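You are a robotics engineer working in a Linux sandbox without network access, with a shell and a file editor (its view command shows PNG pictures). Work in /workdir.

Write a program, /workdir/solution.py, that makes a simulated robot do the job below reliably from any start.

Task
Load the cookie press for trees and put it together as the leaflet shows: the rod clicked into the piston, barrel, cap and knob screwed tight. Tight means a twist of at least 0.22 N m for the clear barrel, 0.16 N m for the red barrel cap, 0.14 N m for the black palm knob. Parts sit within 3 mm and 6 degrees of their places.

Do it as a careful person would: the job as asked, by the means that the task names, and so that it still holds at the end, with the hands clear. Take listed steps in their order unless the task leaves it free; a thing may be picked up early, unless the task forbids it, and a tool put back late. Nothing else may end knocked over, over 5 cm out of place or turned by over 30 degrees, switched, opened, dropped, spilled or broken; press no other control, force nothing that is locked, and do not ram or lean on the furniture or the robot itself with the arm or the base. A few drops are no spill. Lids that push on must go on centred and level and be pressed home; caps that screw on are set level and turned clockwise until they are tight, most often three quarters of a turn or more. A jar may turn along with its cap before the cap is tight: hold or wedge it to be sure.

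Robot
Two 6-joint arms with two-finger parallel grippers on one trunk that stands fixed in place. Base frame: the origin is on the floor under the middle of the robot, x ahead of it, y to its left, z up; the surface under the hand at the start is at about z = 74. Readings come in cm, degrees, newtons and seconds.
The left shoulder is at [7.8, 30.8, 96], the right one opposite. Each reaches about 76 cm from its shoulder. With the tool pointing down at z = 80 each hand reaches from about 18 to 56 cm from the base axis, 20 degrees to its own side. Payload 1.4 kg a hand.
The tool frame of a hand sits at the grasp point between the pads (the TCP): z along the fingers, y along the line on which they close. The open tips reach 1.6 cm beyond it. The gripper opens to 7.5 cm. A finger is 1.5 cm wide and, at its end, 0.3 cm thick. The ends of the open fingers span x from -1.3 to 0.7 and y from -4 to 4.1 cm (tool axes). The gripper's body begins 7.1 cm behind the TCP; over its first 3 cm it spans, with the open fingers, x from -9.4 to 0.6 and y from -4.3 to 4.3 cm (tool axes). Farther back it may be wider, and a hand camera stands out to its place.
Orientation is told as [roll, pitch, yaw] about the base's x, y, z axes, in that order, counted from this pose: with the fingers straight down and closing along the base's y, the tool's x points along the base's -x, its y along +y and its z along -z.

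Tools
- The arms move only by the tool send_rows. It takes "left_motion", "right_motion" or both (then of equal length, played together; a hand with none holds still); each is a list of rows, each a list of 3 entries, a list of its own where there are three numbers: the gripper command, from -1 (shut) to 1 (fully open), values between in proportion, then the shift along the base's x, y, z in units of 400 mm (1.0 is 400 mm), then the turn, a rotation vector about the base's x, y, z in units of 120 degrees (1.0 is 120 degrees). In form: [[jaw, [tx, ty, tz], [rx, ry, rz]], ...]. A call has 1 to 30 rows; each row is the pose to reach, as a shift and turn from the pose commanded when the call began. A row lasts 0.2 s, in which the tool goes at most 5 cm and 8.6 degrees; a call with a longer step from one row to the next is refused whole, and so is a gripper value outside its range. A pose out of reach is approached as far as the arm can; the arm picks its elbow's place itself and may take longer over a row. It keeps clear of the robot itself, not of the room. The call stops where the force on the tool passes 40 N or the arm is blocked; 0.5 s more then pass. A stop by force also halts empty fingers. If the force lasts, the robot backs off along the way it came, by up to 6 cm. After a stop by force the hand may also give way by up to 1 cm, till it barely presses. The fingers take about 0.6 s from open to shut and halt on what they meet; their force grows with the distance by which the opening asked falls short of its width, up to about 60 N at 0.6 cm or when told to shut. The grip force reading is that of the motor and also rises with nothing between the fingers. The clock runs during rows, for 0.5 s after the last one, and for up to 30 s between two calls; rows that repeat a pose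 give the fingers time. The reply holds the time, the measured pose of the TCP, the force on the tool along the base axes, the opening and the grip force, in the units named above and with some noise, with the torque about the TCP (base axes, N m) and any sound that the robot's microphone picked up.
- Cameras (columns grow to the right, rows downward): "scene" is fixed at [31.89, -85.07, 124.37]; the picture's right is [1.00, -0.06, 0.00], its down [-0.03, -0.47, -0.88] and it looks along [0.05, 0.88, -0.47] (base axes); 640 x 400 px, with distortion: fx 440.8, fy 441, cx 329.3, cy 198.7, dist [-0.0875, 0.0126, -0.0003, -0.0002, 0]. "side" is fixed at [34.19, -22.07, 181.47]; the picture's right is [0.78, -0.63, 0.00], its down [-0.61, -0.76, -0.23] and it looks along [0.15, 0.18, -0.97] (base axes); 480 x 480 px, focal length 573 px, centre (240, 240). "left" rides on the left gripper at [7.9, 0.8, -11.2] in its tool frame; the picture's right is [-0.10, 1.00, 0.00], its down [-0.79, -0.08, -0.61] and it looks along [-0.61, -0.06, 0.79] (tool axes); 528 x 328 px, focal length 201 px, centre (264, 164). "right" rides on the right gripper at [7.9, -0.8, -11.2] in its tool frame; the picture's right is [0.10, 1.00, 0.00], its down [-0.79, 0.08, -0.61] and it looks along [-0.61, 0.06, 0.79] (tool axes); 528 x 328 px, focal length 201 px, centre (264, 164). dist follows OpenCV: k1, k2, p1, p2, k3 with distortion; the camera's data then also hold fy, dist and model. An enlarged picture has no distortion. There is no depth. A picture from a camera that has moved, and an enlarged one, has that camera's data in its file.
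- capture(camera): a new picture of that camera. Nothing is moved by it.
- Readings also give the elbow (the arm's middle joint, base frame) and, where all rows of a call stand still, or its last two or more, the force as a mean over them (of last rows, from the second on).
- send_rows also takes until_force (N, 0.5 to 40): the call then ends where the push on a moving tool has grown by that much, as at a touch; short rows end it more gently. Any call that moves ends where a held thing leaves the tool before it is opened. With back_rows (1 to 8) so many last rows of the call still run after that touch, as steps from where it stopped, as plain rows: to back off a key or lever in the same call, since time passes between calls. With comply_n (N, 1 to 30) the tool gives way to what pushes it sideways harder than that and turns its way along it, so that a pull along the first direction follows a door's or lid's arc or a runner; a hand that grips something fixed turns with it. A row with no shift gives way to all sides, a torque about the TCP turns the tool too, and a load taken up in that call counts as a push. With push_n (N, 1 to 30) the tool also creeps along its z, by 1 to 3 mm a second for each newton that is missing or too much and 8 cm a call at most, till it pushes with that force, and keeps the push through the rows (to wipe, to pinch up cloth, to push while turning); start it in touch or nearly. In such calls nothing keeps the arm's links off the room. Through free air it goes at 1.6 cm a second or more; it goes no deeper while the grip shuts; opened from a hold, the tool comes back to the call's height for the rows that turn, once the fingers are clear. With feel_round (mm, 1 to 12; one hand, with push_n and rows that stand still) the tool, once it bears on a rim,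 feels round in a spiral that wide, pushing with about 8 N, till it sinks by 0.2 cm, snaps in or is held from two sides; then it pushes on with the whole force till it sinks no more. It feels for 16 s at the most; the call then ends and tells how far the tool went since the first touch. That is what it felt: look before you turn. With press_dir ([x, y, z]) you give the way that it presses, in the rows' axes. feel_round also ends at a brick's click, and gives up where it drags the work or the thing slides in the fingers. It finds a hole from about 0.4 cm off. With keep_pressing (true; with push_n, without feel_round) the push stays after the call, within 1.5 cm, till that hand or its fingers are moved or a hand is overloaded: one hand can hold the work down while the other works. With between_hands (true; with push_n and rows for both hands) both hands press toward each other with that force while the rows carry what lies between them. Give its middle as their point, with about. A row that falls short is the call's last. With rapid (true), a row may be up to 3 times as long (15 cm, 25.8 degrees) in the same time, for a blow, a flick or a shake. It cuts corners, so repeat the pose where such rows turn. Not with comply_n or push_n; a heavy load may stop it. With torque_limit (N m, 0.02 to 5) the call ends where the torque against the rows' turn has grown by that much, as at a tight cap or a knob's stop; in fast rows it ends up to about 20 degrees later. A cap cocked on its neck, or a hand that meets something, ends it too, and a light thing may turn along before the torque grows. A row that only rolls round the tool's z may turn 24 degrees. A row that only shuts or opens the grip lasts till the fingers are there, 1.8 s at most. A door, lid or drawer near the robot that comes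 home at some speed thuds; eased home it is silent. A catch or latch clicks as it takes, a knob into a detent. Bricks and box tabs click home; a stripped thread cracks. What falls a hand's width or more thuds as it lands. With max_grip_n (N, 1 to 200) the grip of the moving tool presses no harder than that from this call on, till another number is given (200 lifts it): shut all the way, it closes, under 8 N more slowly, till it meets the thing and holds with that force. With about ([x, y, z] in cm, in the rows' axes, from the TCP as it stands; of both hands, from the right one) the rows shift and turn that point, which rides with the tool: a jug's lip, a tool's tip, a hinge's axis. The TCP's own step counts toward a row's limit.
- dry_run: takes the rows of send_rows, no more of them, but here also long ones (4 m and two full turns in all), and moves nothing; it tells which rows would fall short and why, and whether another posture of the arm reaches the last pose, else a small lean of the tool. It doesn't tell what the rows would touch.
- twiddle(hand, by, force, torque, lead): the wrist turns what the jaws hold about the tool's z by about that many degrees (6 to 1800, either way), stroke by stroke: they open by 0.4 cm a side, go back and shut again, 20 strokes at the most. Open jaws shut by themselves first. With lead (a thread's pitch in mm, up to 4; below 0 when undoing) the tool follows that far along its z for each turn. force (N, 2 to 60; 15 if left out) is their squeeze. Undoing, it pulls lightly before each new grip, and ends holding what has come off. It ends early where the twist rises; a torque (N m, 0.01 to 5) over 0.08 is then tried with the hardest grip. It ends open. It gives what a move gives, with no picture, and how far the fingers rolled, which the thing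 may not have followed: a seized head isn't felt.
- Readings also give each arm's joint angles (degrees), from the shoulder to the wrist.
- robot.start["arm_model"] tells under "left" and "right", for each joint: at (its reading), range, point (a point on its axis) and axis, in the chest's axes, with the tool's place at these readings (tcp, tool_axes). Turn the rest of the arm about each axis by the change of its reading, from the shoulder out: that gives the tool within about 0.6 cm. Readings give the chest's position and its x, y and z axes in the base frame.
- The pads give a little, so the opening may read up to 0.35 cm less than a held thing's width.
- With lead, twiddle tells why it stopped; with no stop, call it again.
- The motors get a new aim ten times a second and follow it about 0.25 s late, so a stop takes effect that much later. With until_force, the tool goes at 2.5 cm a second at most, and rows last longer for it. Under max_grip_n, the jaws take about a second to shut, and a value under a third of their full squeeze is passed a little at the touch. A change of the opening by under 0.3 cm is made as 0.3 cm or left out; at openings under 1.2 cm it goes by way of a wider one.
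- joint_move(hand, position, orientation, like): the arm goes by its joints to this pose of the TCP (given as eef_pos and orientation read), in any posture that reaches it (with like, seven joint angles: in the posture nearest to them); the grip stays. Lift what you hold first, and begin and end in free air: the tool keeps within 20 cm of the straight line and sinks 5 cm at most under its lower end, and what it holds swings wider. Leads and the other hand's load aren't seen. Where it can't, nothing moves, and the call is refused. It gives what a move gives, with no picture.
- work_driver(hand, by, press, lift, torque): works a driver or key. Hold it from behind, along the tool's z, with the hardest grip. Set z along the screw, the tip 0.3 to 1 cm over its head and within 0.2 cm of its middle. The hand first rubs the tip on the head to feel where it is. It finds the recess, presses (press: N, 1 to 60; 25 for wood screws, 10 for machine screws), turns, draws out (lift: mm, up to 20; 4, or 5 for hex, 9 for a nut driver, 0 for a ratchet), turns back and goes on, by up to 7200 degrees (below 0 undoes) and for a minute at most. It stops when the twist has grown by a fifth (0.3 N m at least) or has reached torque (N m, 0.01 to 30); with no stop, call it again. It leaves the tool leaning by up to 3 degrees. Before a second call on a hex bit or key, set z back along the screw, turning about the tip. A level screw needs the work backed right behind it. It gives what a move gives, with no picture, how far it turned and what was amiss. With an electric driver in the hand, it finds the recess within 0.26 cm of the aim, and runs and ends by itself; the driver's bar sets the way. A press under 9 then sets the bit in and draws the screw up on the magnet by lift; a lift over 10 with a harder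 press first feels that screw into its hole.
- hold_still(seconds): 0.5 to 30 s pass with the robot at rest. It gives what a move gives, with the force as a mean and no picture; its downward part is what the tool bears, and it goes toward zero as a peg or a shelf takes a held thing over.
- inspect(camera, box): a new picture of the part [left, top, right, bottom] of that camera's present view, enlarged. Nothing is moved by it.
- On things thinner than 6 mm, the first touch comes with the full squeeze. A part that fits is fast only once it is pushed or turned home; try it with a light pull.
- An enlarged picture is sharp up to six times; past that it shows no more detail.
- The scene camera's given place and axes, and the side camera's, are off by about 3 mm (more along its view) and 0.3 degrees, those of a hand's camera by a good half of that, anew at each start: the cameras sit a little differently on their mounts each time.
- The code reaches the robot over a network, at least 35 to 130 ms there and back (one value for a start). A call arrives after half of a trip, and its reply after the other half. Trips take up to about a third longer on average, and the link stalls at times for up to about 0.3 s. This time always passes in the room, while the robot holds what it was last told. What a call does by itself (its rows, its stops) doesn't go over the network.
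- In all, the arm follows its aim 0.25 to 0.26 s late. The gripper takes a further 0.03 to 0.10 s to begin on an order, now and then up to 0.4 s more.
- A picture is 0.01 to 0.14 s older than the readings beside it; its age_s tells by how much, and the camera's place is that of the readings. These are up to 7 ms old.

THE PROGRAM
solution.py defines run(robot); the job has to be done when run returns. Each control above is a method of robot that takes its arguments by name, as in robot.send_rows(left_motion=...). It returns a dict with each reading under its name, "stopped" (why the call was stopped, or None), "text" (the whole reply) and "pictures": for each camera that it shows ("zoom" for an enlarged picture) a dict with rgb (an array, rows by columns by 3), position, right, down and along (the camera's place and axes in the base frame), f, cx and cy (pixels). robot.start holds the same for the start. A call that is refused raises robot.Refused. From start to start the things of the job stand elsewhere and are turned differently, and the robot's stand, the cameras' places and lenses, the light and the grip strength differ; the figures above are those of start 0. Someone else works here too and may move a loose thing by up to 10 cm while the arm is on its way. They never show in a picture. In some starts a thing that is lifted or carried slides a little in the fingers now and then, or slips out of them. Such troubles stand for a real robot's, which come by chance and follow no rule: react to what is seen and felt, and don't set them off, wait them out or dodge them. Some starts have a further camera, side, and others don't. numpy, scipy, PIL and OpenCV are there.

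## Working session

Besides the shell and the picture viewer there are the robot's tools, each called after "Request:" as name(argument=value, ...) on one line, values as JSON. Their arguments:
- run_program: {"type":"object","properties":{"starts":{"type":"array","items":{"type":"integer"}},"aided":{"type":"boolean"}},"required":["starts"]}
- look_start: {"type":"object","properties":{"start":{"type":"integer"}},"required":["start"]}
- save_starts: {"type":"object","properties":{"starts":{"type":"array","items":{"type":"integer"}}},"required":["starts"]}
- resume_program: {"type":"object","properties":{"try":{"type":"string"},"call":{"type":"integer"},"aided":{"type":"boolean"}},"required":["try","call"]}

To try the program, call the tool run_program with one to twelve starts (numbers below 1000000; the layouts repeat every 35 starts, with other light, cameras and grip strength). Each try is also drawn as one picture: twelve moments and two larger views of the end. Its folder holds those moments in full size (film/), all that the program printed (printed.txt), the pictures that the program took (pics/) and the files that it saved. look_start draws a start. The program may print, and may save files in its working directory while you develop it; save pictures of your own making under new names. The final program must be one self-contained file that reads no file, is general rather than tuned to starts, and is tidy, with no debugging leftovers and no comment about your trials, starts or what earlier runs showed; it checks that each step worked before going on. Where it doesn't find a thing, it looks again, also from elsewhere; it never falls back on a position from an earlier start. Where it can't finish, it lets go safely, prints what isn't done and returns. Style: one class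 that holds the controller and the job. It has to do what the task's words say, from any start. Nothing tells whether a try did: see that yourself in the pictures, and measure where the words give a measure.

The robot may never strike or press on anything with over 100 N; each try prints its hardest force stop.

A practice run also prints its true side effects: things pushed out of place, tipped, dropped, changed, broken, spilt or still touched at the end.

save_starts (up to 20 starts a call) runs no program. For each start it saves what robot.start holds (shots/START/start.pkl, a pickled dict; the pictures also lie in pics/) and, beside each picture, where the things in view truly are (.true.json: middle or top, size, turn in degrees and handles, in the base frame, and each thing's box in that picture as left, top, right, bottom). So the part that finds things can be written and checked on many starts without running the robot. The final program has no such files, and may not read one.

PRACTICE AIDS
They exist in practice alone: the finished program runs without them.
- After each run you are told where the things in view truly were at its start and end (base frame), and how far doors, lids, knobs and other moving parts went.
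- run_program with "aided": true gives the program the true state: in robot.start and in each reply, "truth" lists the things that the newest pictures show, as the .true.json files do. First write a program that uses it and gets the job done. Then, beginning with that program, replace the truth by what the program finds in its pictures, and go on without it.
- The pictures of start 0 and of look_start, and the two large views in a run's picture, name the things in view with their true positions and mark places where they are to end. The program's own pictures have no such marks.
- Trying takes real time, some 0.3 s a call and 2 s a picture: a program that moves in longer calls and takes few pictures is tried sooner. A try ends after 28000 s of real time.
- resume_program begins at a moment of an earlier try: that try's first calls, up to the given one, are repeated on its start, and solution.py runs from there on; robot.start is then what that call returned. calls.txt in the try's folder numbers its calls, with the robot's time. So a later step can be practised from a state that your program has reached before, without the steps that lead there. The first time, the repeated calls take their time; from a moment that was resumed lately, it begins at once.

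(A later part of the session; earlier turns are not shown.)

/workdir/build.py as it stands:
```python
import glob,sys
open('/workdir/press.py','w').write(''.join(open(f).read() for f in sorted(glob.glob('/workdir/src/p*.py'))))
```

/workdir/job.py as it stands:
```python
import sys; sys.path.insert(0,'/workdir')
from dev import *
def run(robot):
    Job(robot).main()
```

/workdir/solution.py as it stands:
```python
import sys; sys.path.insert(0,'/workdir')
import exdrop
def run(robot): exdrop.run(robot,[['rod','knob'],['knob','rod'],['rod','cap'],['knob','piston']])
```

```bash
cd /workdir; cat src/p7_job.py
```

```text
    # ---- fitting parts together

    def on_axis(self, guide, height):
        p, R = self.pose(guide)
        return p + height * R[:, 2]

    def height(self, name, guide):
        """How high a part's foot is along its guide."""
        p, R = self.pose(guide)
        return (self.pose(name)[0] - p) @ R[:, 2]

    def lowest_foot(self, hand, fit):
        """How low the held part can go before the fingers meet the rim."""
        if fit.rim is None:
            return fit.seat
        p, R = self.frames[self.arms[hand].held].pose
        spheres = hand_spheres(fit.width + 0.8)
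        return max(fit.seat, fit.rim + 0.25 - ((spheres[:, :3] - p) @ R[:, 2] - spheres[:, 3]).min())

    def check_fit(self, hand, guide):
        """Measures the held part and its guide; the clear barrel needs a second point of view."""
        self.check_load(hand)
        self.check(hand, guide)
        for name in ("barrel", "ring") if self.arms[hand].held == "barrel" else ():
            self.look("scene", name)

    def line_up(self, hand, fit):
        """Holds the part just above its entry, in line with its guide."""
        for rise, tolerance in ((0.9, 0.25), (0.5, 0.15), (0.45, 0.08)):
            height = max(fit.entry, self.lowest_foot(hand, fit) - 0.2) + rise
            self.settle(hand, self.holding(hand, self.on_axis(fit.guide, height)), tolerance)
            if tolerance > 0.1:
                self.check_fit(hand, fit.guide)

    def hover(self, hand, fit, height):
        """Holds the part right over its guide, to be dropped in. False if it won't stay there."""
        for _ in range(3):
            self.settle(hand, self.holding(hand, self.on_axis(fit.guide, height)), 0.08, 0.4)
            self.check_fit(hand, fit.guide)
            if np.linalg.norm((self.pose(self.arms[hand].held)[0] - self.on_axis(fit.guide, height))[:2]) < 0.13:
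                return True
        return False

    def sink(self, hand, fit, depth):
        """Lowers the held part along its guide to this height. False if it catches on the way."""
        arm = self.arms[hand]
        for _ in range(25):
            height = self.height(arm.held, fit.guide)
            if height < depth + (0.25 if arm.force[2] > 4 else 0.12):
                return True
            if arm.force[2] > 4 and not self.wiggle(hand, fit, max(height - 0.35, depth + 0.25)):
                return self.height(arm.held, fit.guide) < depth + 0.4
            goal = max(depth, self.height(arm.held, fit.guide) - 1.5)
            self.glide(hand, self.holding(hand, self.on_axis(fit.guide, goal)), 0.5)
        return False

    def wiggle(self, hand, fit, depth):
        """Feels round in a spiral under a light push. True if the part has dropped to this height."""
        arm = self.arms[hand]
        self.relax(hand)
        start, share = self.pose(hand), np.linspace(0, 1, 40)
        self.push(hand, 4)
        for inner, outer in ((0, 0.3), (0.3, 0.5), (0.5, 0.7)):
            offsets = np.interp(share, [0, 0.1, 0.9, 1], [0, inner, outer, 0])[:, None] * heading(14 * share)
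            path = joint_readings(arm, start[0] + offsets, np.tile(start[1], (len(share), 1, 1)))[0]
            self.follow(hand, pressing(arm, path, -4 * UP), 0.3)
            if self.height(arm.held, fit.guide) < depth:
                break
        dropped = self.height(arm.held, fit.guide) < depth
        self.relax(hand)
        return dropped

    def insert(self, name):
        """Fetches a part and lowers it into its place, or as far as the fingers allow."""
        fit = FITS[name]
        self.scan("scene")
        self.find("ring")
        depth = fit.seat if fit.rim is None else max(fit.seat, fit.rim - SHAPES[name].height + 1)
        goal = ((self.on_axis(fit.guide, depth), np.eye(3)), fit.entry + 2.5 - depth,
                [part for part in self.stack("ring") if part != "rod"])
        hand = self.fetch(name, goal)
        self.bring(hand, *goal)
        self.check(hand, fit.guide)
        self.look("scene", name)
        for _ in range(3):
            self.line_up(hand, fit)
            depth = self.lowest_foot(hand, fit)
            if self.hover(hand, fit, depth) if depth > fit.entry else self.sink(hand, fit, depth):
                return hand
            self.glide(hand, self.holding(hand, self.on_axis(fit.guide, fit.entry + 1.5)), 1)
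        raise Trouble(f"the {name} does not go in")

    def join(self, name, base, height, play):
        """From now on a part sits on the base, at this height and within so much play."""
        self.add(name, base, (height * UP, np.eye(3)), [play, play, 0.1, play / 6, play / 6, 0])

    def in_place(self, name, base, seat, tolerance=0.3):
        """Looks whether a part is on the stack, as it may be after a step has gone wrong."""
        self.find("ring")
        if self.root(name) == "ring":
            self.check("scene", *self.stack("ring"))
            if missed([self.look(camera, name) for camera in CAMERAS]):
                self.lose(name)
        self.find(name)
        if self.root(name) == name and self.seated(name, base, seat, tolerance):
            self.join(name, base, self.height(name, base), 0.05)
        return self.root(name) == "ring"

    def tip_out(self):
        """Turns the ring over, low above the table, so that a disc that has caught in it falls out."""
        self.attach("disc", "ring")
        mouths = unit(heading(np.arange(0, 360, 30) * DEG) - 0.7 * UP)
        goals = [((spot + 11 * UP, along(mouth)), 0, []) for spot in self.free_spots("ring", 3) for mouth in mouths]
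        plan = self.choose("ring", self.pose("ring"), holds(2, 0.6, 52, 42), goals)
        if not plan:
            raise Trouble("no hand can tip the disc out of the ring")
        self.take("ring", plan)
        self.bring(plan.hand, *plan.goal)
        for rise in (2, -2):
            self.shift(plan.hand, rise * UP, 4.7)
        self.lose("disc")
        self.fallen.add("disc")
        self.scan("scene")
        self.place_ring()

    def drop_in(self, name, play):
        """Puts in a part that needs no force, and sees that it has come to rest at its seat."""
        fit = FITS[name]
        if not self.in_place(name, fit.guide, fit.seat):
            if name == "disc" == self.root(name) and np.linalg.norm(self.pose(name)[0] - self.on_axis("ring", 2)) < 2:
                self.tip_out()
                raise Trouble("the disc had caught in the ring")
            hand = self.insert(name)
            self.let_go(hand, 0.8)
            self.join(name, fit.guide, fit.seat, play)
            self.loosen(name, [0, 0, 0.25, 0.04, 0.04, 0])
            self.retreat(hand)
            self.check(hand, fit.guide)
        self.confirm_seat(name, fit.guide, fit.seat)

    def seated(self, name, base, seat, tolerance=0.3):
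        (p, R), axis = self.pose(name), self.pose(base)[1][:, 2]
        height = self.height(name, base)
        return (abs(height - seat) < tolerance and angle_between(R[:, 2], axis) < 5 * DEG
                and np.linalg.norm(p - self.on_axis(base, height)) < 0.6)

    def confirm_seat(self, name, base, seat):
        if not any([self.look(camera, name) for camera in CAMERAS]) or not self.seated(name, base, seat):
            self.lose(name)
            raise Trouble(f"the {name} does not sit in its place")

    def click_rod(self):
        """Pushes the rod home from above; held at a slant, it is stood in the socket and taken anew."""
        if self.root("rod") == "ring":
            return self.confirm_seat("rod", "piston", FITS["rod"].seat)
        hand = self.insert("rod")
        if self.pose(hand)[1][2, 2] > -np.cos(38 * DEG):
            self.let_go(hand, 2)
            self.retreat(hand)
            self.check(hand, "rod")
            hand = self.insert("rod")
        clicked = False
        for force in (13, 17, 21, 24):
            pushing = self.push(hand, force)
            clicked = "snap" in str(self.reading.get("heard"))
            if clicked or not pushing:
                break
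        self.relax(hand)
        if not clicked:
            raise Trouble("the rod does not click into the piston")
        self.let_go(hand, 2)
        self.join("rod", "piston", FITS["rod"].seat, 0.02)
        self.loosen("piston", [0.06, 0.06, 0.02, 0.005, 0.005, 0])
        self.retreat(hand)
        self.check(hand, "rod", "barrel")

    # ---- screwing

    def wind(self, hand, name, angle, push, pace=3.0):
        """Turns the hand about a part's axis, pressing down meanwhile. False if it is stopped."""
        arm, centre, start = self.arms[hand], self.pose(name)[0], self.pose(hand)
        p, R = spun((centre, np.eye(3)), shifted(start, -centre),
                    np.linspace(0, angle, 2 + int(abs(angle) / (4 * DEG))))
        path = pressing(arm, joint_readings(arm, p, R)[0], -push * UP)
        return self.follow(hand, np.vstack([np.linspace(arm.aim, path[0], 6), path]), pace)

    def facing(self, hand, name, shift=0):
        """A frame at an upright part's foot, from which the spins of this hand are counted."""
        p = self.pose(name)[0] + shift
        out = p - self.arms[hand].foot
        return p, turn(np.arctan2(out[1], out[0]) * UP)

    def spin(self, hand, name):
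        across = self.pose(hand)[1][:, 1] @ self.facing(hand, name)[1]
        return np.arctan2(-across[0], across[1])

    def grips(self, hand, name, spins, shift=0):
        """The tool's poses for screwing a part at these spins."""
        return spun(self.facing(hand, name, shift), THREADS[name].grip, spins)

    def grip(self, hand, name, spin, rise=0.0):
        return tuple(part[0] for part in self.grips(hand, name, [spin], rise * UP))

    def headroom(self, name):
        """How far a hand that screws a part has to rise to be clear of the stack."""
        top = max(self.on_axis(part, SHAPES[part].height)[2] for part in self.stack(name))
        return top + TIP + 1.5 - compose(self.pose(name), THREADS[name].grip)[0][2]

    def steadyings(self, helper, screw, hoist):
        """The ways in which the helping hand can grip the hoisted stack, with its arm's spheres."""
        arm, pose = self.arms[helper], self.facing(helper, screw.steadied, hoist)
        opening = min(FITS[screw.steadied].width + 3, FULL_OPENING)
        for hold in screw.steadying:
            merit = np.minimum(*(self.merits(helper, pose, invert(shifted(hold, back * UP)), opening, 0,
                                             self.stack("ring")) for back in (0, 5)))
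            angles = joint_readings(arm, *spun(pose, invert(hold), SPINS))[0]
            for k in np.flatnonzero(merit > -np.inf):
                yield merit[k], (hold, SPINS[k], opening), arm_spheres(arm, angles[k:k + 1], hand_spheres(opening))

    def turning_plans(self, hand, name):
        """Ways for this hand to screw a part: its arc of spins, the door through which it comes
        and goes, the hoist, how the other hand steadies the stack, and the arc of the last stroke."""
        screw, arm, stack = THREADS[name], self.arms[hand], self.stack(name)

        def merits(shift):
            return self.merits(hand, self.facing(hand, name, shift), screw.grip, FULL_OPENING, 0, stack)

        free, doors = merits(0) > -np.inf, merits(self.headroom(name) * UP)
        for rise, pull in screw.hoists:
            hoist = rise * UP - pull * self.facing(hand, name)[1][:, 0]
            if pull and self.gap_at(self.pose("ring")[0] + np.linspace(rise * UP, hoist, 4), stack).min() < 4.5:
                continue
            aloft = merits(hoist) > -np.inf
            turning = arm_spheres(arm, joint_readings(arm, *self.grips(hand, name, SPINS, hoist))[0],
                                  hand_spheres(FITS[name].width + 2))
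            for merit, steadying, spheres in self.steadyings(other_hand(hand), screw, hoist):
                room = aloft & (gaps_to(spheres, *turning) > 1)
                plan = widest_arc(free if rise else room, doors)
                last = plan and widest_arc(room & (plan.arc[0] <= SPINS) & (SPINS <= plan.arc[1]), 0 * SPINS)
                if last:
                    plan.merit = (merit + 1.5 * plan.merit + 2 * min(last.merit, 70 * DEG) - rise / 30 - pull / 8
                                  + self.in_grip(hand, name, plan.arc))
                    plan.hand, plan.hoist, plan.steadying, plan.last = hand, hoist, steadying, last.arc
                    yield plan

    def in_grip(self, hand, name, arc):
        """Whether the hand is round the part already, as it has to be for screwing."""
        spin, (p, R) = self.spin(hand, name), self.pose(hand)
        goal = self.grip(hand, name, spin)
        return (arc[0] - 4 * DEG < spin < arc[1] + 4 * DEG and np.linalg.norm(p - goal[0]) < 2
                and angle_between(R[:, 2], goal[1][:, 2]) < 8 * DEG)

    def come_round(self, hand, name, door):
        """Brings the open hand down round a part that is to be screwed."""
        self.set_jaw(hand, FITS[name].width + 2)
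        self.travel(hand, self.grip(hand, name, door, self.headroom(name) + 0.5))
        self.check(hand, name)
        self.settle(hand, self.grip(hand, name, door, self.headroom(name) - 0.5), 0.3)
        self.glide(hand, self.grip(hand, name, door, 0.8))

    def swivel(self, hand, name, spin):
        """Lets go of a part that is being screwed on, and turns the open hand round it to this spin."""
        arm = self.arms[hand]
        self.let_go(hand, FITS[name].width + 2 - arm.opening)
        self.loosen(self.root(name), [0.3, 0.3, 0.02, 0, 0, 0])
        self.check(hand, name)
        path = joint_readings(arm, *self.grips(hand, name, np.linspace(self.spin(hand, name), spin, 40)))[0]
        if not self.follow(hand, np.vstack([arm.angles, path]), 3):
            raise Trouble(f"the {hand} hand can't turn round the {name}")

    def regrip(self, hand, name, spin):
        self.swivel(hand, name, spin)
        self.check(hand, name, THREADS[name].base)
        self.settle(hand, self.grip(hand, name, spin), 0.15)
        self.clasp(hand, FITS[name].width, 60)

    def steady(self, helper, name, hold, spin, opening):
        """The helping hand comes in from the side and grips the part."""
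        def goal(back):
            p, R = self.facing(helper, name)
            return compose((p, R @ turn(spin * UP)), invert(shifted(hold, back * UP)))

        self.set_jaw(helper, opening)
        self.travel(helper, goal(5))
        for back in (2.5, 0):
            if not self.verify([helper], self.stack(name), (0.05, 0.5)):
                raise Trouble(f"the {helper} hand does not see the {name}")
            if not self.glide(helper, goal(back), 1.2):
                raise Trouble(f"the {helper} hand does not get to the {name}")
        self.settle(helper, goal(0), 0.1)
        self.clasp(helper, FITS[name].width, 60)

    def hoist(self, hand, name, shift):
        """Lifts the whole stack by a part that has been screwed on, and holds it upright."""
        self.relax(hand)
        self.site = np.r_[self.pose("ring")[0][:2], TABLE_Z]
        self.attach("ring", hand)
        self.arms[hand].held = "ring"
        self.loosen("ring", [0.1, 0.1, 0.1, DEG, DEG, 0])
        self.shift(hand, shift[2] * UP)
        self.check_load(hand)
        if missed([self.look(camera, "ring") for camera in (hand, "scene")]):
            self.attach(name, hand)
            self.arms[hand].held = name
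            self.add("ring", None, (self.site, np.eye(3)), [0.5, 0.5, 0.03, 0.004, 0.004, 0])
            raise Trouble(f"the {name} has not taken its thread")
        self.settle(hand, self.holding(hand, self.site + shift), 0.4, 1)

    def stand_stack(self, hand):
        """Takes the hoisted stack back to its site."""
        self.relax(hand)
        self.release(other_hand(hand))
        self.glide(hand, self.holding(hand, np.r_[self.site[:2], self.pose("ring")[0][2]]))
        self.lower(hand, (self.site, np.eye(3)))

    def tighten(self, hand, name, arc):
        """Turns a part on in short steps against the other hand, and a little further once it is
        tight. True if it is."""
        screw, arm, twists, tight = THREADS[name], self.arms[hand], [0, 0], 0
        while tight < 4 and self.spin(hand, name) - arc[0] > 4 * DEG and len(twists) < 22:
            if not self.wind(hand, name, -6 * DEG, 0 if arm.held else 12, 1.0):
                break
            twists.append(arm.torque[2])
            if np.mean(twists[-3:]) > screw.twist:
                tight += 4 if twists[-1] > 0.45 else 1
        return tight > 0

    def last_stroke(self, name, plan):
        """Tightens a part that has been run down its thread. True if it is tight."""
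        self.regrip(plan.hand, name, plan.last[1])
        if not plan.hoist.any():
            return self.tighten(plan.hand, name, plan.last)
        self.hoist(plan.hand, name, plan.hoist)
        self.steady(other_hand(plan.hand), THREADS[name].steadied, *plan.steadying)
        tight = self.tighten(plan.hand, name, plan.last)
        self.stand_stack(plan.hand)
        return tight

    def release(self, hand):
        """Lets go and takes the hand out of the way."""
        if self.arms[hand].jaw == -1:
            self.let_go(hand, 2.5)
        self.retreat(hand)
        self.park(hand)

    def mind_ends(self):
        """The barrel's ends look alike, but only the lower one takes the ring's thread."""
        if self.height("barrel", "ring") < THREADS["barrel"].seat + 0.25:
            frame = self.frames["barrel"]
            if frame.parent == "ring":
                self.attach("barrel", None)
            frame.pose = upended(SHAPES["barrel"], frame.pose)
            self.loosen("barrel", [0.05] * 3 + [0] * 3)
            self.loosen("ring", [0.6, 0.6, 0, 0, 0, 0])
            self.barrel_top = -UP
            raise Trouble("the barrel is the wrong way up")

    def set_on_thread(self, name):
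        screw, hand = THREADS[name], self.insert(name)
        self.push(hand, 6)
        if name == "barrel":
            self.relax(hand)
            self.check_fit(hand, "ring")
            self.mind_ends()
        self.let_go(hand, 2)
        self.join(name, screw.base, screw.seat + screw.pitch * screw.turns, 0.05)
        self.loosen(name, [0, 0, 0.2, 0, 0, 0])
        self.turns_left[name] = screw.turns

    def run_down(self, hand, name, arc):
        """Turns a part stroke by stroke by the turns that are left of its thread."""
        screw, shares = THREADS[name], [0.5, 0.9, 0.1] * 2
        while self.turns_left[name] > 0.05:
            left = self.turns_left[name] * 2 * np.pi
            stroke = min(np.ptp(arc), left)
            first = arc[0] + stroke + shares[0] * (np.ptp(arc) - stroke)
            self.regrip(hand, name, first)
            if name == "barrel" and self.turns_left[name] > screw.turns - 0.7:
                self.mind_ends()
            if not self.wind(hand, name, -stroke, 4 if name == "knob" else 10):
                shares.pop(0)
            if not shares:
                raise Trouble(f"the {hand} hand can't turn the {name}")
            self.turns_left[name] = max(left - max(first - self.spin(hand, name), 0.1), 0) / 2 / np.pi
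            p, R = self.frames[name].pose
            fall = (left / 2 / np.pi - self.turns_left[name]) * screw.pitch
            self.frames[name].pose = p - min(fall, max(p[2] - screw.seat, 0)) * UP, R
            self.loosen(name, [0, 0, 0.1, 0, 0, 0])

    def screw_on(self, name):
        """Sets a part on its thread, screws it tight and sees that it has come down to its seat."""
        screw = THREADS[name]
        if self.root(name) != "ring":
            self.find("ring")
            if name == "barrel" and np.linalg.norm(self.pose("ring")[0] - self.site) > 4:
                self.place_ring()
        if self.in_place(name, screw.base, screw.seat + 0.3, 0.6):
            self.turns_left.setdefault(name, screw.turns)
        else:
            self.set_on_thread(name)
        plan = best(plan for hand in HANDS for plan in self.turning_plans(hand, name))
        if not plan:
            raise Trouble(f"the hands have no room to turn the {name}")
        hand, helper = plan.hand, other_hand(plan.hand)
        self.release(helper)
        if not plan.hoist.any():
            self.release(hand)
            self.steady(helper, screw.steadied, *plan.steadying)
        if not self.in_grip(hand, name, plan.arc):
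            self.retreat(hand)
            self.come_round(hand, name, plan.door)
        self.run_down(hand, name, plan.arc)
        tight = self.last_stroke(name, plan)
        self.swivel(hand, name, plan.door)
        self.retreat(hand)
        self.release(helper)
        self.loosen("ring", [0.5, 0.5, 0, 0, 0, 0])
        self.check(hand, *self.stack(name)[::-1])
        if not tight:
            self.turns_left[name] = 0.5
            raise Trouble(f"the {name} is not tight yet")
        self.confirm_seat(name, screw.base, screw.seat)

    # ---- the job

    def survey(self):
        for camera in self.vantages(LOOKOUTS[:2]):
            self.scan(camera)
        self.find("leaflet")

    def place_ring(self):
        """Stands the foot ring where both hands can work on it."""
        self.find("ring")
        spots = self.free_spots("ring", 1)
        if not spots:
            raise Trouble("there is no room to work on the table")
        self.site = spots[0]
        if self.root("ring") in HANDS or np.linalg.norm(self.pose("ring")[0] - self.site) > 1.5:
            goal = self.site, np.eye(3)
            self.set_down(self.fetch("ring", (goal, 3, [])), goal)

    def recover(self):
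        """Gets the hands clear after a step has gone wrong."""
        for hand, arm in self.arms.items():
            self.relax(hand)
        for hand, arm in self.arms.items():
            if not arm.held:
                self.let_go(hand, 2.5)
                self.retreat(hand)
        for hand, arm in self.arms.items():
            if arm.held == "ring" and "barrel" in self.stack(hand):
                self.stand_stack(hand)
            self.retreat(hand)

    def attempt(self, title, step, *arguments):
        """Tries a step a few times. True once it has worked."""
        for count in range(8):
            try:
                self.variety = 0.3 * count
                if count:
                    self.recover()
                step(*arguments)
                return True
            except (Trouble, self.robot.Refused, ValueError, LookupError, cv2.error) as trouble:
                print(f"Trouble with '{title}': {trouble}")
        return False

    def steps(self):
        return [("look over the table", self.survey),
                ("stand the foot ring up", self.place_ring),
                ("lay the tree disc into the ring", self.drop_in, "disc", 0.05),
                ("screw the barrel tight", self.screw_on, "barrel"),
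                ("load the dough", self.drop_in, "dough", 0.15),
                ("put the piston in", self.drop_in, "piston", 0.07),
                ("click the rod into the piston", self.click_rod),
                ("screw the cap tight", self.screw_on, "cap"),
                ("slide the collar on", self.drop_in, "collar", 0.03),
                ("screw the knob tight", self.screw_on, "knob")]

    def work(self):
        left = self.steps()
        while left and self.attempt(*left[0]):
            left.pop(0)
        self.attempt("clear the hands", self.stand_back)
        print("Not done: " + "; ".join(step[0] for step in left) if left else "The cookie press is ready.")

    def stand_back(self):
        """Puts down whatever is still held and takes both hands away from the work."""
        self.recover()
        for hand, arm in self.arms.items():
            if arm.held:
                for spot in self.free_spots(arm.held, 1):
                    self.set_down(hand, (spot, np.eye(3)))
            self.park(hand)


def run(robot):
    CookiePress(robot).work()
```

```bash
cd /workdir; tail -22 runs/047_start0/log.txt | cut -c1-220; sed -n 295,345p runs/047_start6/log.txt | cut -c1-200
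```

```text
    spot=s.__dict__.setdefault('spot',s.free_spots('ring',1)[0]); goal=((spot+10*UP,np.eye(3)),2,[]); hand=s.fetch(name,goal); s.bring(hand,*goal); s.robot.capture(camera='scene'); s.log('RESULT',s.show(name))
                                                                                                           ~~~~~~~^^^^^^^^^^^
  File "/workdir/dev.py", line 119, in fetch
    s.log('FETCH',name); return super().fetch(name,goal)
                                ~~~~~~~~~~~~~^^^^^^^^^^^
  File "/workdir/press.py", line 1724, in fetch
    self.find(name)
    ~~~~~~~~~^^^^^^
  File "/workdir/press.py", line 1444, in find
    self.scan(camera)
    ~~~~~~~~~^^^^^^^^
  File "/workdir/press.py", line 1404, in scan
    view = self.snap(camera)
  File "/workdir/press.py", line 1039, in snap
    picture = self.robot.capture(camera=camera)["pictures"][camera]
              ~~~~~~~~~~~~~~~~~~^^^^^^^^^^^^^^^
  File "/workdir/dev.py", line 26, in call
    if time.time()-T0>60*LIMIT[0]: raise TimeUp()
                                   ^^^^^^^^^^^^^^
dev.TimeUp

END t514 calls 301
  @121 left  piston sup 0.75 sur 0 m1.0 sh1.0 d[ 0.02 -0.   -0.  ] r[-0.02  0.    0.  ] piston c[54.15 13.24 75.1 ] tilt 0.0 true [53.9, 13.3, 75.1] tilt 0 yaw 140.0 0.03s
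  @121 left  collar sup 0.78 sur 1 m0.6 sh1.0 d[-0.   -0.03  0.01] r[-0.01  0.01 -0.01] collar c[57.22 -8.55 75.23] tilt 0.1 true [56.9, -8.4, 75.2] tilt 0 yaw -94.0 0.03s
  @121 left  barrel sup 0.77 sur 0 m1.0 sh0.9 d[0.02 0.   0.  ] r[0.02 0.01 0.01] barrel c[31.36 39.61 76.6 ] tilt 89.8 true [31.2, 39.7, 76.6] tilt 90 yaw -76.0 0.03s
  @121 left  ring sup 0.73 sur 2 m1.0 sh0.9 d[-0.08 -0.01  0.  ] r[ 0.01 -0.02 -0.04] ring c[59.25 27.62 75.32] tilt 0.1 true [59.2, 27.4, 75.3] tilt 0 yaw -153.0 0.03s
  @121 left  leaflet sup 0.98 sur 1 m0.9 sh0.5 d[0.03 0.05 0.  ] r[-0.01  0.01  0.02] leaflet c[79.42  3.68 87.3 ] tilt 59.8 true [81.2, 3.3, 87.3] tilt 0 yaw -101.0 0.02s
  @121 left  rod sup 0.78 sur 3 m1.0 sh0.4 d[ 0.02 -0.1   0.03] r[-0.01 -0.05 -0.02] rod c[30.18 -1.83 74.6 ] tilt 90.1 true [30.0, -1.7, 74.6] tilt 90 yaw -91.0 0.02s
  @122 left  cap sup 0.75 sur 2 m0.8 sh1.0 d[-0.48  0.57  0.03] r[0.07 0.25 2.33] cap c[34.52  2.56 75.07] tilt 179.8 true [34.3, 2.7, 75.0] tilt 180 yaw -165.0 0.09s
TURNOVER cap c[34.52  2.56 75.07] tilt 179.8 true [34.3, 2.7, 75.0] tilt 180 yaw -165.0
TAKE cap left merit 9.0 tool z [-0.  0. -1.]
#123 t236 send r n18 j1.00 d[ -5.89 -45.12  19.27]  p [25.77, -37.53, 106.09] F [1.3, -0.4, 1.9] T [0.0, -0.02, -0.06] w 7.49 g 0.1  
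#124 t238 send l n2 j1.00 d[0. 0. 0.]  p [26.04, 37.81, 105.92] F [0.3, -0.3, -0.7] T [0.0, 0.01, -0.04] w 7.49 g 0.1  
#125 t241 send l n13 j1.00 d[  8.5  -34.68 -24.69]  p [34.83, 3.16, 81.1] F [3.7, -2.6, -1.0] T [-0.01, 0.05, 0.01] w 7.49 g 0.0  
  @126 left  cap sup 0.84 sur 0 m0.7 sh1.0 d[0.08 0.06 0.07] r[-0.15  0.01  0.09] cap c[34.52  2.56 75.08] tilt 179.7 true [34.3, 2.7, 75.0] tilt 180 yaw -165.0 0.08s
  @126 left  rod sup 0.68 sur 6 m1.0 sh0.9 d[ 0.06 -0.19 -0.16] r[-0.   -0.03  0.39] rod c[30.18 -1.85 74.6 ] tilt 90.2 true [30.0, -1.7, 74.6] tilt 90 yaw -91.0 0.03s
  @126 left  holder sup 0.92 sur 1 m1.0 sh0.5 d[ 0.01 -0.02 -0.1 ] r[-0.23  0.21  0.05] holder c[55.27 -2.13 75.5 ] tilt 0.1 0.06s
  @126 left  piston sup 0.91 sur 0 m1.0 sh0.4 d[ 0.01 -0.03 -0.02] r[-0.04 -0.04  0.02] piston c[54.14 13.25 75.1 ] tilt 0.0 true [53.9, 13.3, 75.1] tilt 0 yaw 140.0 0.05s
  @127 left  cap sup 0.70 sur 2 m0.8 sh1.0 d[-0.04  0.05  0.03] r[ 0.02  0.23 -0.95] cap c[34.43  2.68 75.17] tilt 179.6 true [34.3, 2.7, 75.0] tilt 180 yaw -165.0 0.07s
  @128 scene cap sup 0.84 sur 14 m0.8 sh1.0 d[-0.01 -0.17 -0.1 ] r[ 0.14 -0.15 -0.  ] cap c[34.43  2.56 75.06] tilt 179.7 true [34.3, 2.7, 75.0] tilt 180 yaw -165.0 0.08s
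#129 t243 send l n4 j1.00 d[-0.34 -0.03 -3.76]  p [34.69, 2.99, 77.82] F [0.5, 0.4, 0.8] T [-0.01, 0.01, 0.0] w 7.49 g 0.0  
  @130 left  cap sup 0.70 sur 1 m0.7 sh1.0 d[-0.01 -0.03  0.04] r[-0.02  0.05  0.36] cap c[34.42  2.55 75.06] tilt 179.7 true [34.3, 2.7, 75.0] tilt 180 yaw -165.0 0.08s
#131 t245 send l n5 j1.00 d[-0.28  0.09 -1.67]  p [34.27, 2.99, 76.13] F [0.6, 0.7, -0.8] T [0.03, -0.01, 0.01] w 7.49 g 0.0  
#132 t246 send l n2 j1.00 d[0.31 0.18 0.05]  p [34.35, 3.21, 76.04] F [-1.4, 1.6, 1.0] T [-0.01, -0.05, -0.02] w 7.49 g 0.1  
#133 t247 send l n2 j1.00 d[ 0.23 -0.04  0.14]  p [34.52, 3.23, 76.09] F [1.0, -2.3, 0.3] T [0.0, -0.04, -0.01] w 7.49 g 0.1  
#134 t248 send l n2 j1.00 d[ 0.06 -0.06  0.09]  p [34.55, 3.13, 76.17] F [-3.4, 2.4, 0.1] T [-0.02, -0.06, 0.06] w 7.49 g 0.1  
#135 t249 send l n2 j-1.00 d[0. 0. 0.] {'max_grip_n': 40} p [34.59, 3.08, 76.13] F [2.5, -3.7, -0.9] T [0.02, 0.01, -0.01] w 5.84 g 34.9  
#136 t250 send l n4 j-1.00 d[ 0.03 -0.02  4.99]  p [34.55, 3.22, 80.53] F [-0.2, -0.6, -1.0] T [0.01, 0.01, 0.01] w 5.84 g 35.1  
  @137 left  cap sup 0.70 sur 1 m0.5 sh0.9 d[-0.08 -0.06 -0.01] r[ 0.02 -0.53 -0.01] cap c[34.48  2.71 79.45] tilt 179.5 true [34.3, 2.8, 79.4] tilt 179 yaw -165.0 0.08s
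#138 t252 send l n6 j-1.00 d[-3.66  5.36 -2.83]  p [31.0, 8.49, 78.12] F [1.0, -0.3, -1.0] T [0.02, -0.03, -0.03] w 5.84 g 35.1  
  @139 left  cap sup 0.74 sur 1 m0.7 sh0.9 d[-0.    0.    0.01] r[0.09 0.15 0.01] cap c[30.97  7.89 77.12] tilt 179.6 true [30.7, 8.0, 77.1] tilt 179 yaw -137.0 0.06s
#140 t254 send l n2 j-1.00 d[ 0.07  0.02 -0.13]  p [31.03, 8.54, 78.14] F [0.0, 0.0, -0.6] T [0.02, -0.02, -0.03] w 5.84 g 34.4  
#141 t255 send l n2 j1.00 d[0. 0. 0.]  p [31.03, 8.53, 78.13] F [-0.2, -0.1, -0.2] T [-0.02, 0.01, 0.01] w 7.49 g 0.0  
FORGET cap lose
#142 t258 send l n11 j1.00 d[-5.02 29.   27.53]  p [25.94, 37.47, 105.19] F [1.5, -0.8, -0.2] T [0.05, 0.0, 0.03] w 7.49 g 0.1  
  @143 left  holder sup 0.97 sur 0 m1.0 sh1.0 d[ 0.04  0.14 -0.1 ] r[0.07 0.06 0.11] holder c[55.27 -2.15 75.5 ] tilt 0.1 0.07s
  @143 left  star sup 0.94 sur 0 m1.0 sh1.0 d[-0.07 -0.01 -0.  ] r[0.01 0.   0.04] star c[39.08 49.43 76.36] tilt 0.2 true [39.0, 49.5, 76.3] tilt 0 yaw -90.0 0.07s
  @143 left  coaster sup 0.94 sur 0 m1.0 sh1.0 d[ 0.   -0.    0.02] r[ 0.04 -0.04  0.01] coaster c[54.14 44.93 74.31] tilt 0.5 true [54.0, 45.0, 74.3] tilt 0 yaw -90.0 0.02s
  @143 left  disc sup 0.93 sur 0 m1.0 sh1.0 d[-0.01 -0.   -0.  ] r[ 0.02  0.   -0.02] disc c[39.08 40.93 76.36] tilt 0.2 true [39.0, 41.0, 76.3] tilt 0 yaw -90.0 0.03s
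  @143 left  heart sup 0.89 sur 2 m1.0 sh1.0 d[ 0.08  0.02 -0.01] r[ 0.   -0.02 -0.  ] heart c[39.14 32.44 76.34] tilt 0.5 true [39.0, 32.5, 76.3] tilt 0 yaw -90.0 0.03s
  @143 left  dough sup 0.86 sur 0 m1.0 sh1.0 d[-0.02  0.01  0.01] r[ 0.    0.01 -0.01] dough c[43.13 21.22 77.81] tilt 0.2 true [43.0, 21.3, 77.8] tilt 0 yaw 4.0 0.03s
  @143 left  knob sup 0.82 sur 1 m1.0 sh1.0 d[-0.01 -0.02  0.  ] r[ 0.   -0.01 -0.01] knob c[ 51.79 -15.74  75.42] tilt 0.1 true [51.5, -15.5, 75.4] tilt 0 yaw -66.0 0.03s
  @143 left  collar sup 0.88 sur 0 m0.9 sh1.0 d[ 0.01 -0.01  0.  ] r[-0.01 -0.    0.01] collar c[57.19 -8.55 75.23] tilt 0.1 true [56.9, -8.4, 75.2] tilt 0 yaw -94.0 0.03s
  @143 left  barrel sup 0.77 sur 0 m1.0 sh1.0 d[ 0.    0.01 -0.01] r[-0. -0. -0.] barrel c[31.37 39.65 76.6 ] tilt 89.8 true [31.2, 39.7, 76.6] tilt 90 yaw -76.0 0.04s
  @143 left  piston sup 0.76 sur 0 m1.0 sh1.0 d[-0.02 -0.02  0.  ] r[ 0. -0. -0.] piston c[54.11 13.2  75.1 ] tilt 0.0 true [53.9, 13.3, 75.1] tilt 0 yaw 140.0 0.03s
  @143 left  ring sup 0.74 sur 1 m1.0 sh0.7 d[-0.05 -0.   -0.  ] r[-0.   -0.03 -0.09] ring c[59.2  27.63 75.32] tilt 0.1 true [59.2, 27.4, 75.3] tilt 0 yaw -153.0 0.03s
  @143 left  leaflet sup 0.91 sur 1 m0.9 sh0.5 d[-0.05  0.02 -0.  ] r[-0.02  0.01  0.  ] leaflet c[79.37  3.71 87.31] tilt 59.8 true [81.2, 3.3, 87.3] tilt 0 yaw -101.0 0.03s
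  @143 left  rod sup 0.66 sur 7 m1.0 sh0.4 d[-0.   -0.06  0.03] r[-0.01 -0.01 -0.03] rod c[30.2  -1.93 74.6 ] tilt 90.2 true [30.0, -1.7, 74.6] tilt 90 yaw -91.0 0.02s
  @144 left  cap sup 0.72 sur 1 m0.9 sh0.6 d[-0.11 -0.02  0.04] r[0.07 0.17 2.58] cap c[30.89  7.97 75.07] tilt 179.8 true [30.7, 8.0, 75.0] tilt 180 yaw -137.0 0.06s
TURNOVER cap c[30.89  7.97 75.07] tilt 179.8 true [30.7, 8.0, 75.0] tilt 180 yaw -137.0
TAKE cap left merit 9.1 tool z [-0.  0. -1.]
#145 t262 send l n2 j1.00 d[0. 0. 0.]  p [25.96, 37.47, 105.2] F [0.5, -0.2, -0.9] T [0.02, -0.01, 0.01] w 7.49 g 0.1  
#146 t265 send l n11 j1.00 d[  4.99 -28.85 -24.05]  p [31.29, 8.58, 81.79] F [-2.8, 3.2, 1.0] T [0.01, 0.02, -0.02] w 7.49 g 0.0  
```

```bash
cd /workdir; cat src/p5b_find.py; cat src/p5a_route.py
```

```text
    # ---- finding things

    def gap_at(self, points, ignore=()):
        """How far each point is from the nearest thing."""
        return np.min([distance(bulk(SHAPES[name], self.pose(name)), points)
                       for name in self.parts() if name not in ignore] + [distance(TRUNK[0], points)], 0)

    def suppose(self, view, name, centre, R, slack):
        """Tracks a thing or its stack afresh, as showing in the picture where this place of its
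        middle would. The slack tells how far it may be from resting level there."""
        shape, root = SHAPES[name], self.root(name)
        pose = centre - R[:, 2] * shape.height / 2, R
        if root != name:
            p, R_root = compose(pose, compose(invert(self.pose(name)), self.pose(root)))
            pose = p, turn(turn_vector(R_root))
        self.add(root, None, pose, [6, 6, 0.03 + slack, 0.004 + slack / 4, 0.004 + slack / 4, 0.1])
        across = along(centre - view.pose[0])[:, :2].T
        rows = across @ (lever(R[:, 2] * shape.height / 2) @ self.relation(name, view.camera))[:3]
        self.correct(rows, np.zeros(2), np.eye(2) * (1 if shape.flat else 0.4) ** 2)

    def rating(self, view, name, guess):
        """How well a guess at a thing's place fits a picture."""
        self.suppose(view, name, *guess)
        fit = self.fit(view, name)
        self.forget(self.root(name))
        if fit is None or fit.match < 0.35 or fit.share < 0.6 and name == "rod" and guess[1][2, 2] < 0.5:
            return 0
        return fit.support - fit.surprise / 200 - 0.08 * min(guess[2], 1)

    def hints(self, name):
        """Where other things suggest that the middle of this one is, and how it is turned."""
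        known, hints = self.parts(), []
        if name in FITS and name in self.last_seen and FITS[name].guide in self.stack("ring"):
            hints.append((self.on_axis(FITS[name].guide, FITS[name].seat + SHAPES[name].height / 2), np.eye(3)))
        if name == "rod" and "holder" in known:
            hints.append((self.on_axis("holder", 6.1), np.eye(3)))
        for end in ("star", "heart") if name == "rack" and "disc" in known else ():
            if end in known:
                centre = np.r_[self.pose("disc")[0][:2], TABLE_Z + 0.3]
                x, y, _ = self.pose(end)[0] - centre
                hints.append((centre, turn(np.arctan2(y, x) * UP)))
        return hints

    def seek(self, view, name):
        """Searches a picture for a thing whose place is unknown, and takes a closer look."""
        shape, eye = SHAPES[name], self.pose(view.camera)[0]
        last = None if name in self.fallen else self.last_seen.get(self.root(name))
        hubs, reach = ([arm.foot for arm in self.arms.values()], 76) if last is None else ([last], 16)

        def usable(centres):
            away = np.min([np.hypot(*(centres - hub)[:, :2].T) for hub in hubs], 0)
            plausible = (away < reach) & (unit(eye - centres)[:, 2] > 0.15) | shape.flat
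            return plausible & ~self.hidden(eye, centres, name) & (self.gap_at(centres) > shape.half.min() / 2)

        view.pose = self.pose(view.camera)
        if self.root(name) == name:
            guesses = sightings(view, shape, rests(name, name in self.fallen), usable) + self.hints(name)
        else:
            height = self.height(name, self.root(name)) + shape.height / 2
            guesses = sightings(view, shape, [(height, np.eye(3))], usable)
        ratings = [self.rating(view, name, (*guess, 0)) for guess in guesses]
        for k in np.argsort(ratings)[:-3:-1]:
            if ratings[k] < 0.3:
                break
            centre, R = guesses[k]
            self.suppose(view, name, centre, R, 0.5)
            close = self.close_up(view.camera.split()[0], name) or view
            variants = [(centre, R, 0), (centre, R, 1)][:2 - shape.flat]
            if name in self.fallen and name in FITS and self.root(name) == name:
                variants += topplings(name, centre, R)
            scores = [self.rating(close, name, variant) for variant in variants]
            if max(scores) > 0.55:
                self.suppose(view, name, *variants[np.argmax(scores)])
                if self.measure(close, name):
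                    self.unproven[self.root(name)] = eye
                    return
                self.forget(self.root(name))

    def verify(self, cameras, names, doubts=(0.05, 0.5, 2)):
        """Measures a loose part or a stack with the first camera that shows it, casting further
        round if it has shifted. False if it is not there, None if it is out of sight."""
        results = []
        for doubt in doubts:
            slack = min(doubt, 0.5)
            self.loosen(self.bottom(names[0]), [doubt, doubt, slack / 5, slack / 30, slack / 30, slack / 10])
            for camera in cameras:
                results += [self.look(camera, name) for name in names]
                if True in results:
                    return True
                if False in results and doubt == doubts[0]:
                    break
            if False not in results:
                return None
        return False

    def mind_stub(self):
        """Looks at which end a rod that has fallen has its thread. True if it is the other one."""
        (p, R), shank, vote = self.pose("rod"), SHAPES["rod"].profile[2, 1], 0
        ends = p + np.outer([-1.2, 0, shank, shank + 1.2], R[:, 2])
        for camera in CAMERAS:
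            view = self.frames[camera + " camera"].view
            view.pose = self.pose(camera + " camera")
            if (framed(view, ends) & ~self.hidden(view.pose[0], ends, "rod")).all() and abs(
                    unit(p - view.pose[0]) @ R[:, 2]) < 0.8:
                view = self.snap(camera, window(view, project(view, ends), 12))
                vote += stub_contrast(view, ends[1], -R[:, 2]) - stub_contrast(view, ends[2], R[:, 2])
        if vote > 1:
            self.add("rod", None, (ends[2], R * [1, -1, -1]), [0.3, 0.3, 0.1, 0.02, 0.02, 0.03])
        return vote > 1

    def scan(self, camera):
        """Measures the things in a camera's view, and seeks those whose places are unknown."""
        view = self.snap(camera)
        roots = [name for name in self.parts() if self.root(name) == name != "rack"]
        for root in roots:
            self.loosen(root, [0.03, 0.03, 0, 0, 0, 0])
        fits = {name: self.fit(view, name) for root in roots for name in self.stack(root)}
        clearest = sorted(filter(fits.get, fits), key=lambda name: -fits[name].support * fits[name].share)
        seen = {name: self.measure(view, name) for name in clearest}
        gone = {root: self.pose(root) for root in roots
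                if missed([seen.get(name) for name in self.stack(root)])
                and self.verify([camera], self.stack(root), (0.05, 0.5)) is False}
        for root in gone:
            self.lose(root)
        for name in SHAPES:
            if name not in self.parts():
                self.seek(view, name)
        for root in gone.keys() - self.parts() - self.unproven.keys():
            self.add(root, None, gone[root], [0.2, 0.2, 0.05, 0.01, 0.01, 0.02])
        if camera in HANDS and list(seen.values()).count(True) > 1:
            view.pose = self.pose(view.camera)
            self.table |= framed(view, GRID) & tinted(sample(view.colours, project(view, GRID)), "table")

    def vantages(self, lookouts):
        """Moves the hands from one lookout to the next, and yields each camera as it is ready."""
        for hand in HANDS:
            self.park(hand)
        yield "scene"
        for hand in HANDS:
            for lookout in lookouts:
                goal = station(hand, *lookout)
                if self.clearance(hand, joint_readings(self.arms[hand], *goal)[0][None], self.carried(hand)) > 2:
                    self.travel(hand, goal)
                    yield hand
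            self.park(hand)

    def find(self, name):
        """Looks for a thing until its place is known: from where the cameras are, then from elsewhere."""
        if name in self.parts():
            return
        for cameras in (CAMERAS, self.vantages(LOOKOUTS), self.vantages(LOOKOUTS[::-1])):
            for camera in cameras:
                self.scan(camera)
                if name in self.parts():
                    return
            self.fallen.add(name)
        raise Trouble(f"the {name} is nowhere to be seen")

    def free_spots(self, name, count):
        """Some places on the table, the best first, with room to set a part down and take it again."""
        rest = self.stack(name)
        own = np.min([distance(bulk(SHAPES[part], self.pose(part)), GRID) for part in rest], 0) < 2
        inland = ndimage.distance_transform_edt(ndimage.binary_closing(self.table | own, np.ones((2, 2))))
        room = np.minimum(self.gap_at(GRID + UP, rest), self.gap_at(GRID + 7 * UP, rest) - 2)
        near, far = np.sort([np.linalg.norm((GRID - arm.foot)[..., :2], axis=2)
                             for arm in self.arms.values()], 0)
        stretch = (np.maximum(near - 37, 0) + np.maximum(far - 43, 0) + far / 10
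                   + 2 * np.maximum(29 - GRID[..., 0], 0))
        merit = np.minimum(room, 9) + np.minimum(inland, 7) - 0.7 * stretch
        merit[(inland < SHAPES[name].radius + 1.5) | (room < SHAPES[name].radius + 1.5)] = -np.inf
        spots = []
        while len(spots) < count and merit.max() > -np.inf:
            spots.append(GRID.reshape(-1, 3)[merit.argmax()])
            merit[np.linalg.norm(GRID - spots[-1], axis=2) < 5] = -np.inf
        return spots

    # ---- keeping clear

    def carried(self, hand, opening=None):
        """The spheres of a gripper and of what it holds, in the tool's frame."""
        back = invert(self.pose(hand))
        load = [body_spheres(SHAPES[name], compose(back, self.pose(name))) for name in self.stack(hand)]
        return np.vstack([hand_spheres(self.arms[hand].opening if opening is None else opening)] + load)

    def clearance(self, hand, path, carried, ignore=()):
        """The least gap that the arm leaves to its surroundings at each of these joint readings."""
        arm, other = self.arms[hand], self.arms[other_hand(hand)]
        (centres, radii), believed = arm_spheres(arm, path, carried), read_spheres(arm, path, carried)[0]
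        gaps = [2 * (centres[..., 2] - radii - TABLE_Z).min(1)]
        gaps += [least_gaps(bulk(SHAPES[name], self.pose(name)), centres, radii) for name in self.parts()
                 if name not in ignore and self.root(name) != hand]
        gaps += [least_gaps(solid, believed, radii) for solid in TRUNK]
        gaps += [least_gaps(solid, believed[:, :len(carried)], carried[:, 3]) for solid in PEDESTALS]
        if other_hand(hand) not in ignore:
            gaps.append(gaps_to(arm_spheres(other, other.angles[None], hand_spheres(other.opening)), centres, radii))
        return np.min(gaps, 0)

    def leeway(self, hand, angles, spare):
        """How far joint readings stay from the ends of their ranges and of the reach, in degrees."""
        low, high = self.arms[hand].limits.T
        return np.minimum(np.minimum(angles - low, high - angles).min(-1) / DEG, 6 * (spare - 0.4))

    def route(self, hand, goal):
        """The joint readings on a short way to the goal that keeps well clear of everything."""
        arm, start = self.arms[hand], self.pose(hand)
        low, high = arm.limits.T + [[3 * DEG], [-3 * DEG]]
        low[2] = 15 * DEG
        carried, end = self.carried(hand), self.line(hand, goal, goal, 1)[0]
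        chosen = None
        for lift, inward in ((None, 0), (0, 0), (4, 0), (8, 0), (13, 0), (19, 0), (6, 8), (13, 8),
                             (20, 8), (13, 16), (24, 16)):
            stops = [arm.angles, end]
            if lift is not None:
                height = max(start[0][2], goal[0][2]) + lift
                tops = [shifted(pose, (height - pose[0][2]) * UP
                                + inward * unit((arm.foot - pose[0]) * [1, 1, 0]))
                        for pose in (start, goal)]
                over = np.vstack([self.line(hand, start, tops[0], 4)[1:],
                                  self.line(hand, tops[1], goal, 4)[:-1]])
                stops[1:1] = np.clip(over, low, high)
            path = np.vstack([np.linspace(a, b, int(abs(b - a).max() / (2.5 * DEG)) + 1, endpoint=False)
                              for a, b in zip(stops, stops[1:])] + [end])
            gaps = self.clearance(hand, path, carried)
            gone = np.r_[0, np.cumsum(np.linalg.norm(np.diff(linkage(arm, path).p, axis=0), axis=1))]
            wanted = np.minimum(np.minimum(gaps[0] + gone / 4, gaps[-1] + (gone[-1] - gone) / 4), 3)
            lack = np.maximum(wanted - gaps, 0).max()
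            cost = gone[-1] + 40 * lack + 1000 * (gaps.min() < min(0.5, gaps[0] - 0.1, gaps[-1] - 0.1))
            if chosen is None or cost < chosen[0]:
                chosen = cost, path
            if lack < 0.05:
                break
        return chosen[1] if chosen[0] < 1000 else None

    def get_clear(self, hand):
        """Takes a hand that is hemmed in a little way towards where it has the most room."""
        start, ways = self.pose(hand), []
        for direction in filter(any, product((-1, 0, 1), repeat=3)):
            path = self.line(hand, start, shifted(start, 6 * unit(direction)), 7)
            gaps = self.clearance(hand, path, self.carried(hand))
            if gaps[0] < min(gaps.min() + 0.1, 1.5) and self.leeway(hand, path[-1], 9) > 0:
                ways.append(Record(merit=gaps.sum(), path=path))
        if ways:
            self.follow(hand, best(ways).path, 1.5)

    def travel(self, hand, goal):
        arm, path = self.arms[hand], self.route(hand, goal)
        if path is None or not self.follow(hand, path, 3.5 if arm.held else 4.7):
            self.get_clear(hand)
            raise Trouble(f"the {hand} arm finds no free way")
        if abs(arm.aim - arm.angles).max() > DEG:
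            arm.aim = arm.angles

    def park(self, hand):
        """Takes an idle hand out of the way, to its own side."""
        home = station(hand, *HOME)
        if np.linalg.norm(self.pose(hand)[0] - home[0]) > 4:
            self.travel(hand, home)

    def retreat(self, hand):
        """Backs a hand away from whatever is round its fingers."""
        p, R = self.pose(hand)
        if R[2, 2] > -0.6 and not self.arms[hand].held and self.gap_at(p) < 3 and p[2] > TABLE_Z + 5:
            return self.shift(hand, -min(7 - self.gap_at(p), 7) * R[:, 2])
        spheres = self.carried(hand)
        lowest = p[2] + (spheres[:, :3] @ R[2] - spheres[:, 3]).min()
        near = [bulk(SHAPES[name], self.pose(name)) for name in self.parts()
                if self.root(name) != hand and not SHAPES[name].flat]
        tops = [solid.centre[2] + solid.half[0] * np.hypot(*solid.axes[:2, 2]) + solid.half[1] * abs(solid.axes[2, 2])
                for solid in near if np.linalg.norm((solid.centre - p)[:2]) < 6]
        rise = max(tops + [TABLE_Z + 2]) + 2 - lowest
        return rise < 0.5 or self.shift(hand, rise * UP)
```

```bash
cd /workdir; python build.py; cp job.py solution.py; sed -n 80,200p dev.py
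```

```text
        return ok
def tool(yaw,tilt=0):
    return turn(UP*yaw*DEG)@turn([0,-tilt*DEG,0])@TOOL_DOWN
class Job(Dev):
    """the production job with logs and a checkpoint before each step"""
    def attempt(s,title,step,*a):
        k=s.__dict__.setdefault('k',0); s.checkpoint('%d'%k,quiet=True); s.log('STEP',k,title,'t%.0f wall %.0f'%(s.robot.t,(time.time()-T0)/60)); s.k=k+1
        def logged(*a):
            try: step(*a)
            except (Trouble,s.robot.Refused) as e:
                s.log('TROUBLE',e,'|',' < '.join('%s:%d'%(f.name,f.lineno) for f in traceback.extract_tb(e.__traceback__)[:0:-1])); raise
        return super().attempt(title,logged,*a)
    def steps(s):
        return super().steps()[s.__dict__.get('k',0):s.__dict__.get('until',99)]
    def take(s,name,plan):
        s.log('TAKE',name,plan.hand,'merit %.1f'%plan.merit,'tool z',(s.pose(name)[1]@plan.grip[1])[:,2]); super().take(name,plan)
    def regrip(s,hand,name,spin):
        s.log('REGRIP',name,hand,'%.0f'%(spin/DEG)); super().regrip(hand,name,spin)
        T=s.robot.truth
        if T: s.log('  YAWS',*['%s y%s z%s xy%s|'%(n,T[n]['yaw'],T[n]['foot_top_z'][0],T[n]['centre'][:2]) for n in (name,THREADS[name].base) if n in T],'est h %.2f'%s.height(name,THREADS[name].base))
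    def forget(s,name):
        if sys._getframe(1).f_code.co_name not in('rating','seek'): s.log('FORGET',name,sys._getframe(1).f_code.co_name)
        super().forget(name)
    def set_down(s,hand,goal):
        s.log('SETDOWN',s.arms[hand].held,hand,goal[0],goal[1][:,2]); super().set_down(hand,goal)
    def mind_ends(s):
        s.log('ENDS h %.2f'%s.height('barrel','ring'),s.show('barrel')); super().mind_ends()
    def wiggle(s,hand,fit,depth):
        s.log('WIGGLE',s.arms[hand].held,'h %.2f'%s.height(s.arms[hand].held,fit.guide)); r=super().wiggle(hand,fit,depth); s.log('WIGGLED',r,'h %.2f'%s.height(s.arms[hand].held,fit.guide)); return r
    def tighten(s,hand,name,arc):
        s.log('TIGHTEN',name); r=super().tighten(hand,name,arc); s.log('TIGHTENED',name,r); return r
    def last_stroke(s,name,plan):
        s.log('LAST',name,plan.hand,'arc',plan.arc/DEG,'last',plan.last/DEG,'hoist',plan.hoist,'helper spin %.0f'%(plan.steadying[1]/DEG)); return super().last_stroke(name,plan)
    def play(s,hand,poses,start,**o):
        r=super().play(hand,poses,start,**o); a=s.arms[hand]; e=linkage(a,a.aim).p-a.read[0]
        if not r: s.log('SHORT',[l for l in s.reading['text'].split('\n') if not l.startswith(('left','right','chest','time_s','truth'))][:3])
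        if np.linalg.norm(e)>1.3+np.linalg.norm(a.force)/3: s.log('STALE',hand,e,a.force)
        return r
    def fetch(s,name,goal):
        s.log('FETCH',name); return super().fetch(name,goal)
    def main(s):
        try: s.work()
        except Exception: s.log('CRASH',traceback.format_exc()); print('CRASH',traceback.format_exc()[-300:])
        s.log('END t%.0f calls %d'%(s.robot.t,s.robot.n))
def which(robot):
    import glob
    v=lambda d:np.r_[d['left_eef_pos'],d['right_eef_pos'],d['pictures']['scene']['position']]
    D={int(f.split('/')[-2]):np.linalg.norm(v(pickle.load(open(f,'rb')))-v(robot.start)) for f in glob.glob('/workdir/shots/*/start.pkl')}
    return min(D,key=D.get)
class Dropper(Job):
    """lets the named parts go in the middle of a carry, once each"""
    drops=()
    def follow(s,hand,path,pace,**o):
        a=s.arms[hand]; who=[f.name for f in traceback.extract_stack()[-4:]]
        if a.held in s.drops and 'bring' in who and 'travel' in who and len(s.stack(hand))==1:
            s.drops=[d for d in s.drops if d!=a.held]; s.log('INJECT',a.held); raw=s.robot.r; rng=np.random.default_rng(s.robot.n)
            class Once:
                Refused=raw.Refused
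                def __getattr__(_,n): return getattr(raw,n)
                def send_rows(_,**kw):
                    s.robot.r=raw; m=kw[hand+'_motion']; k=int(len(m)*rng.uniform(.1,.5)); m=m[:k+3]
                    for r in m[k:]: r[0]=min(1.,(a.width+.7)/3.75-1)
                    m+=[[-1.]+m[-1][1:]]*5; r=raw.send_rows(**{hand+'_motion':m[:30]}); r['stopped']='injected'; return r
            s.robot.r=Once()
        return super().follow(hand,path,pace,**o)
```

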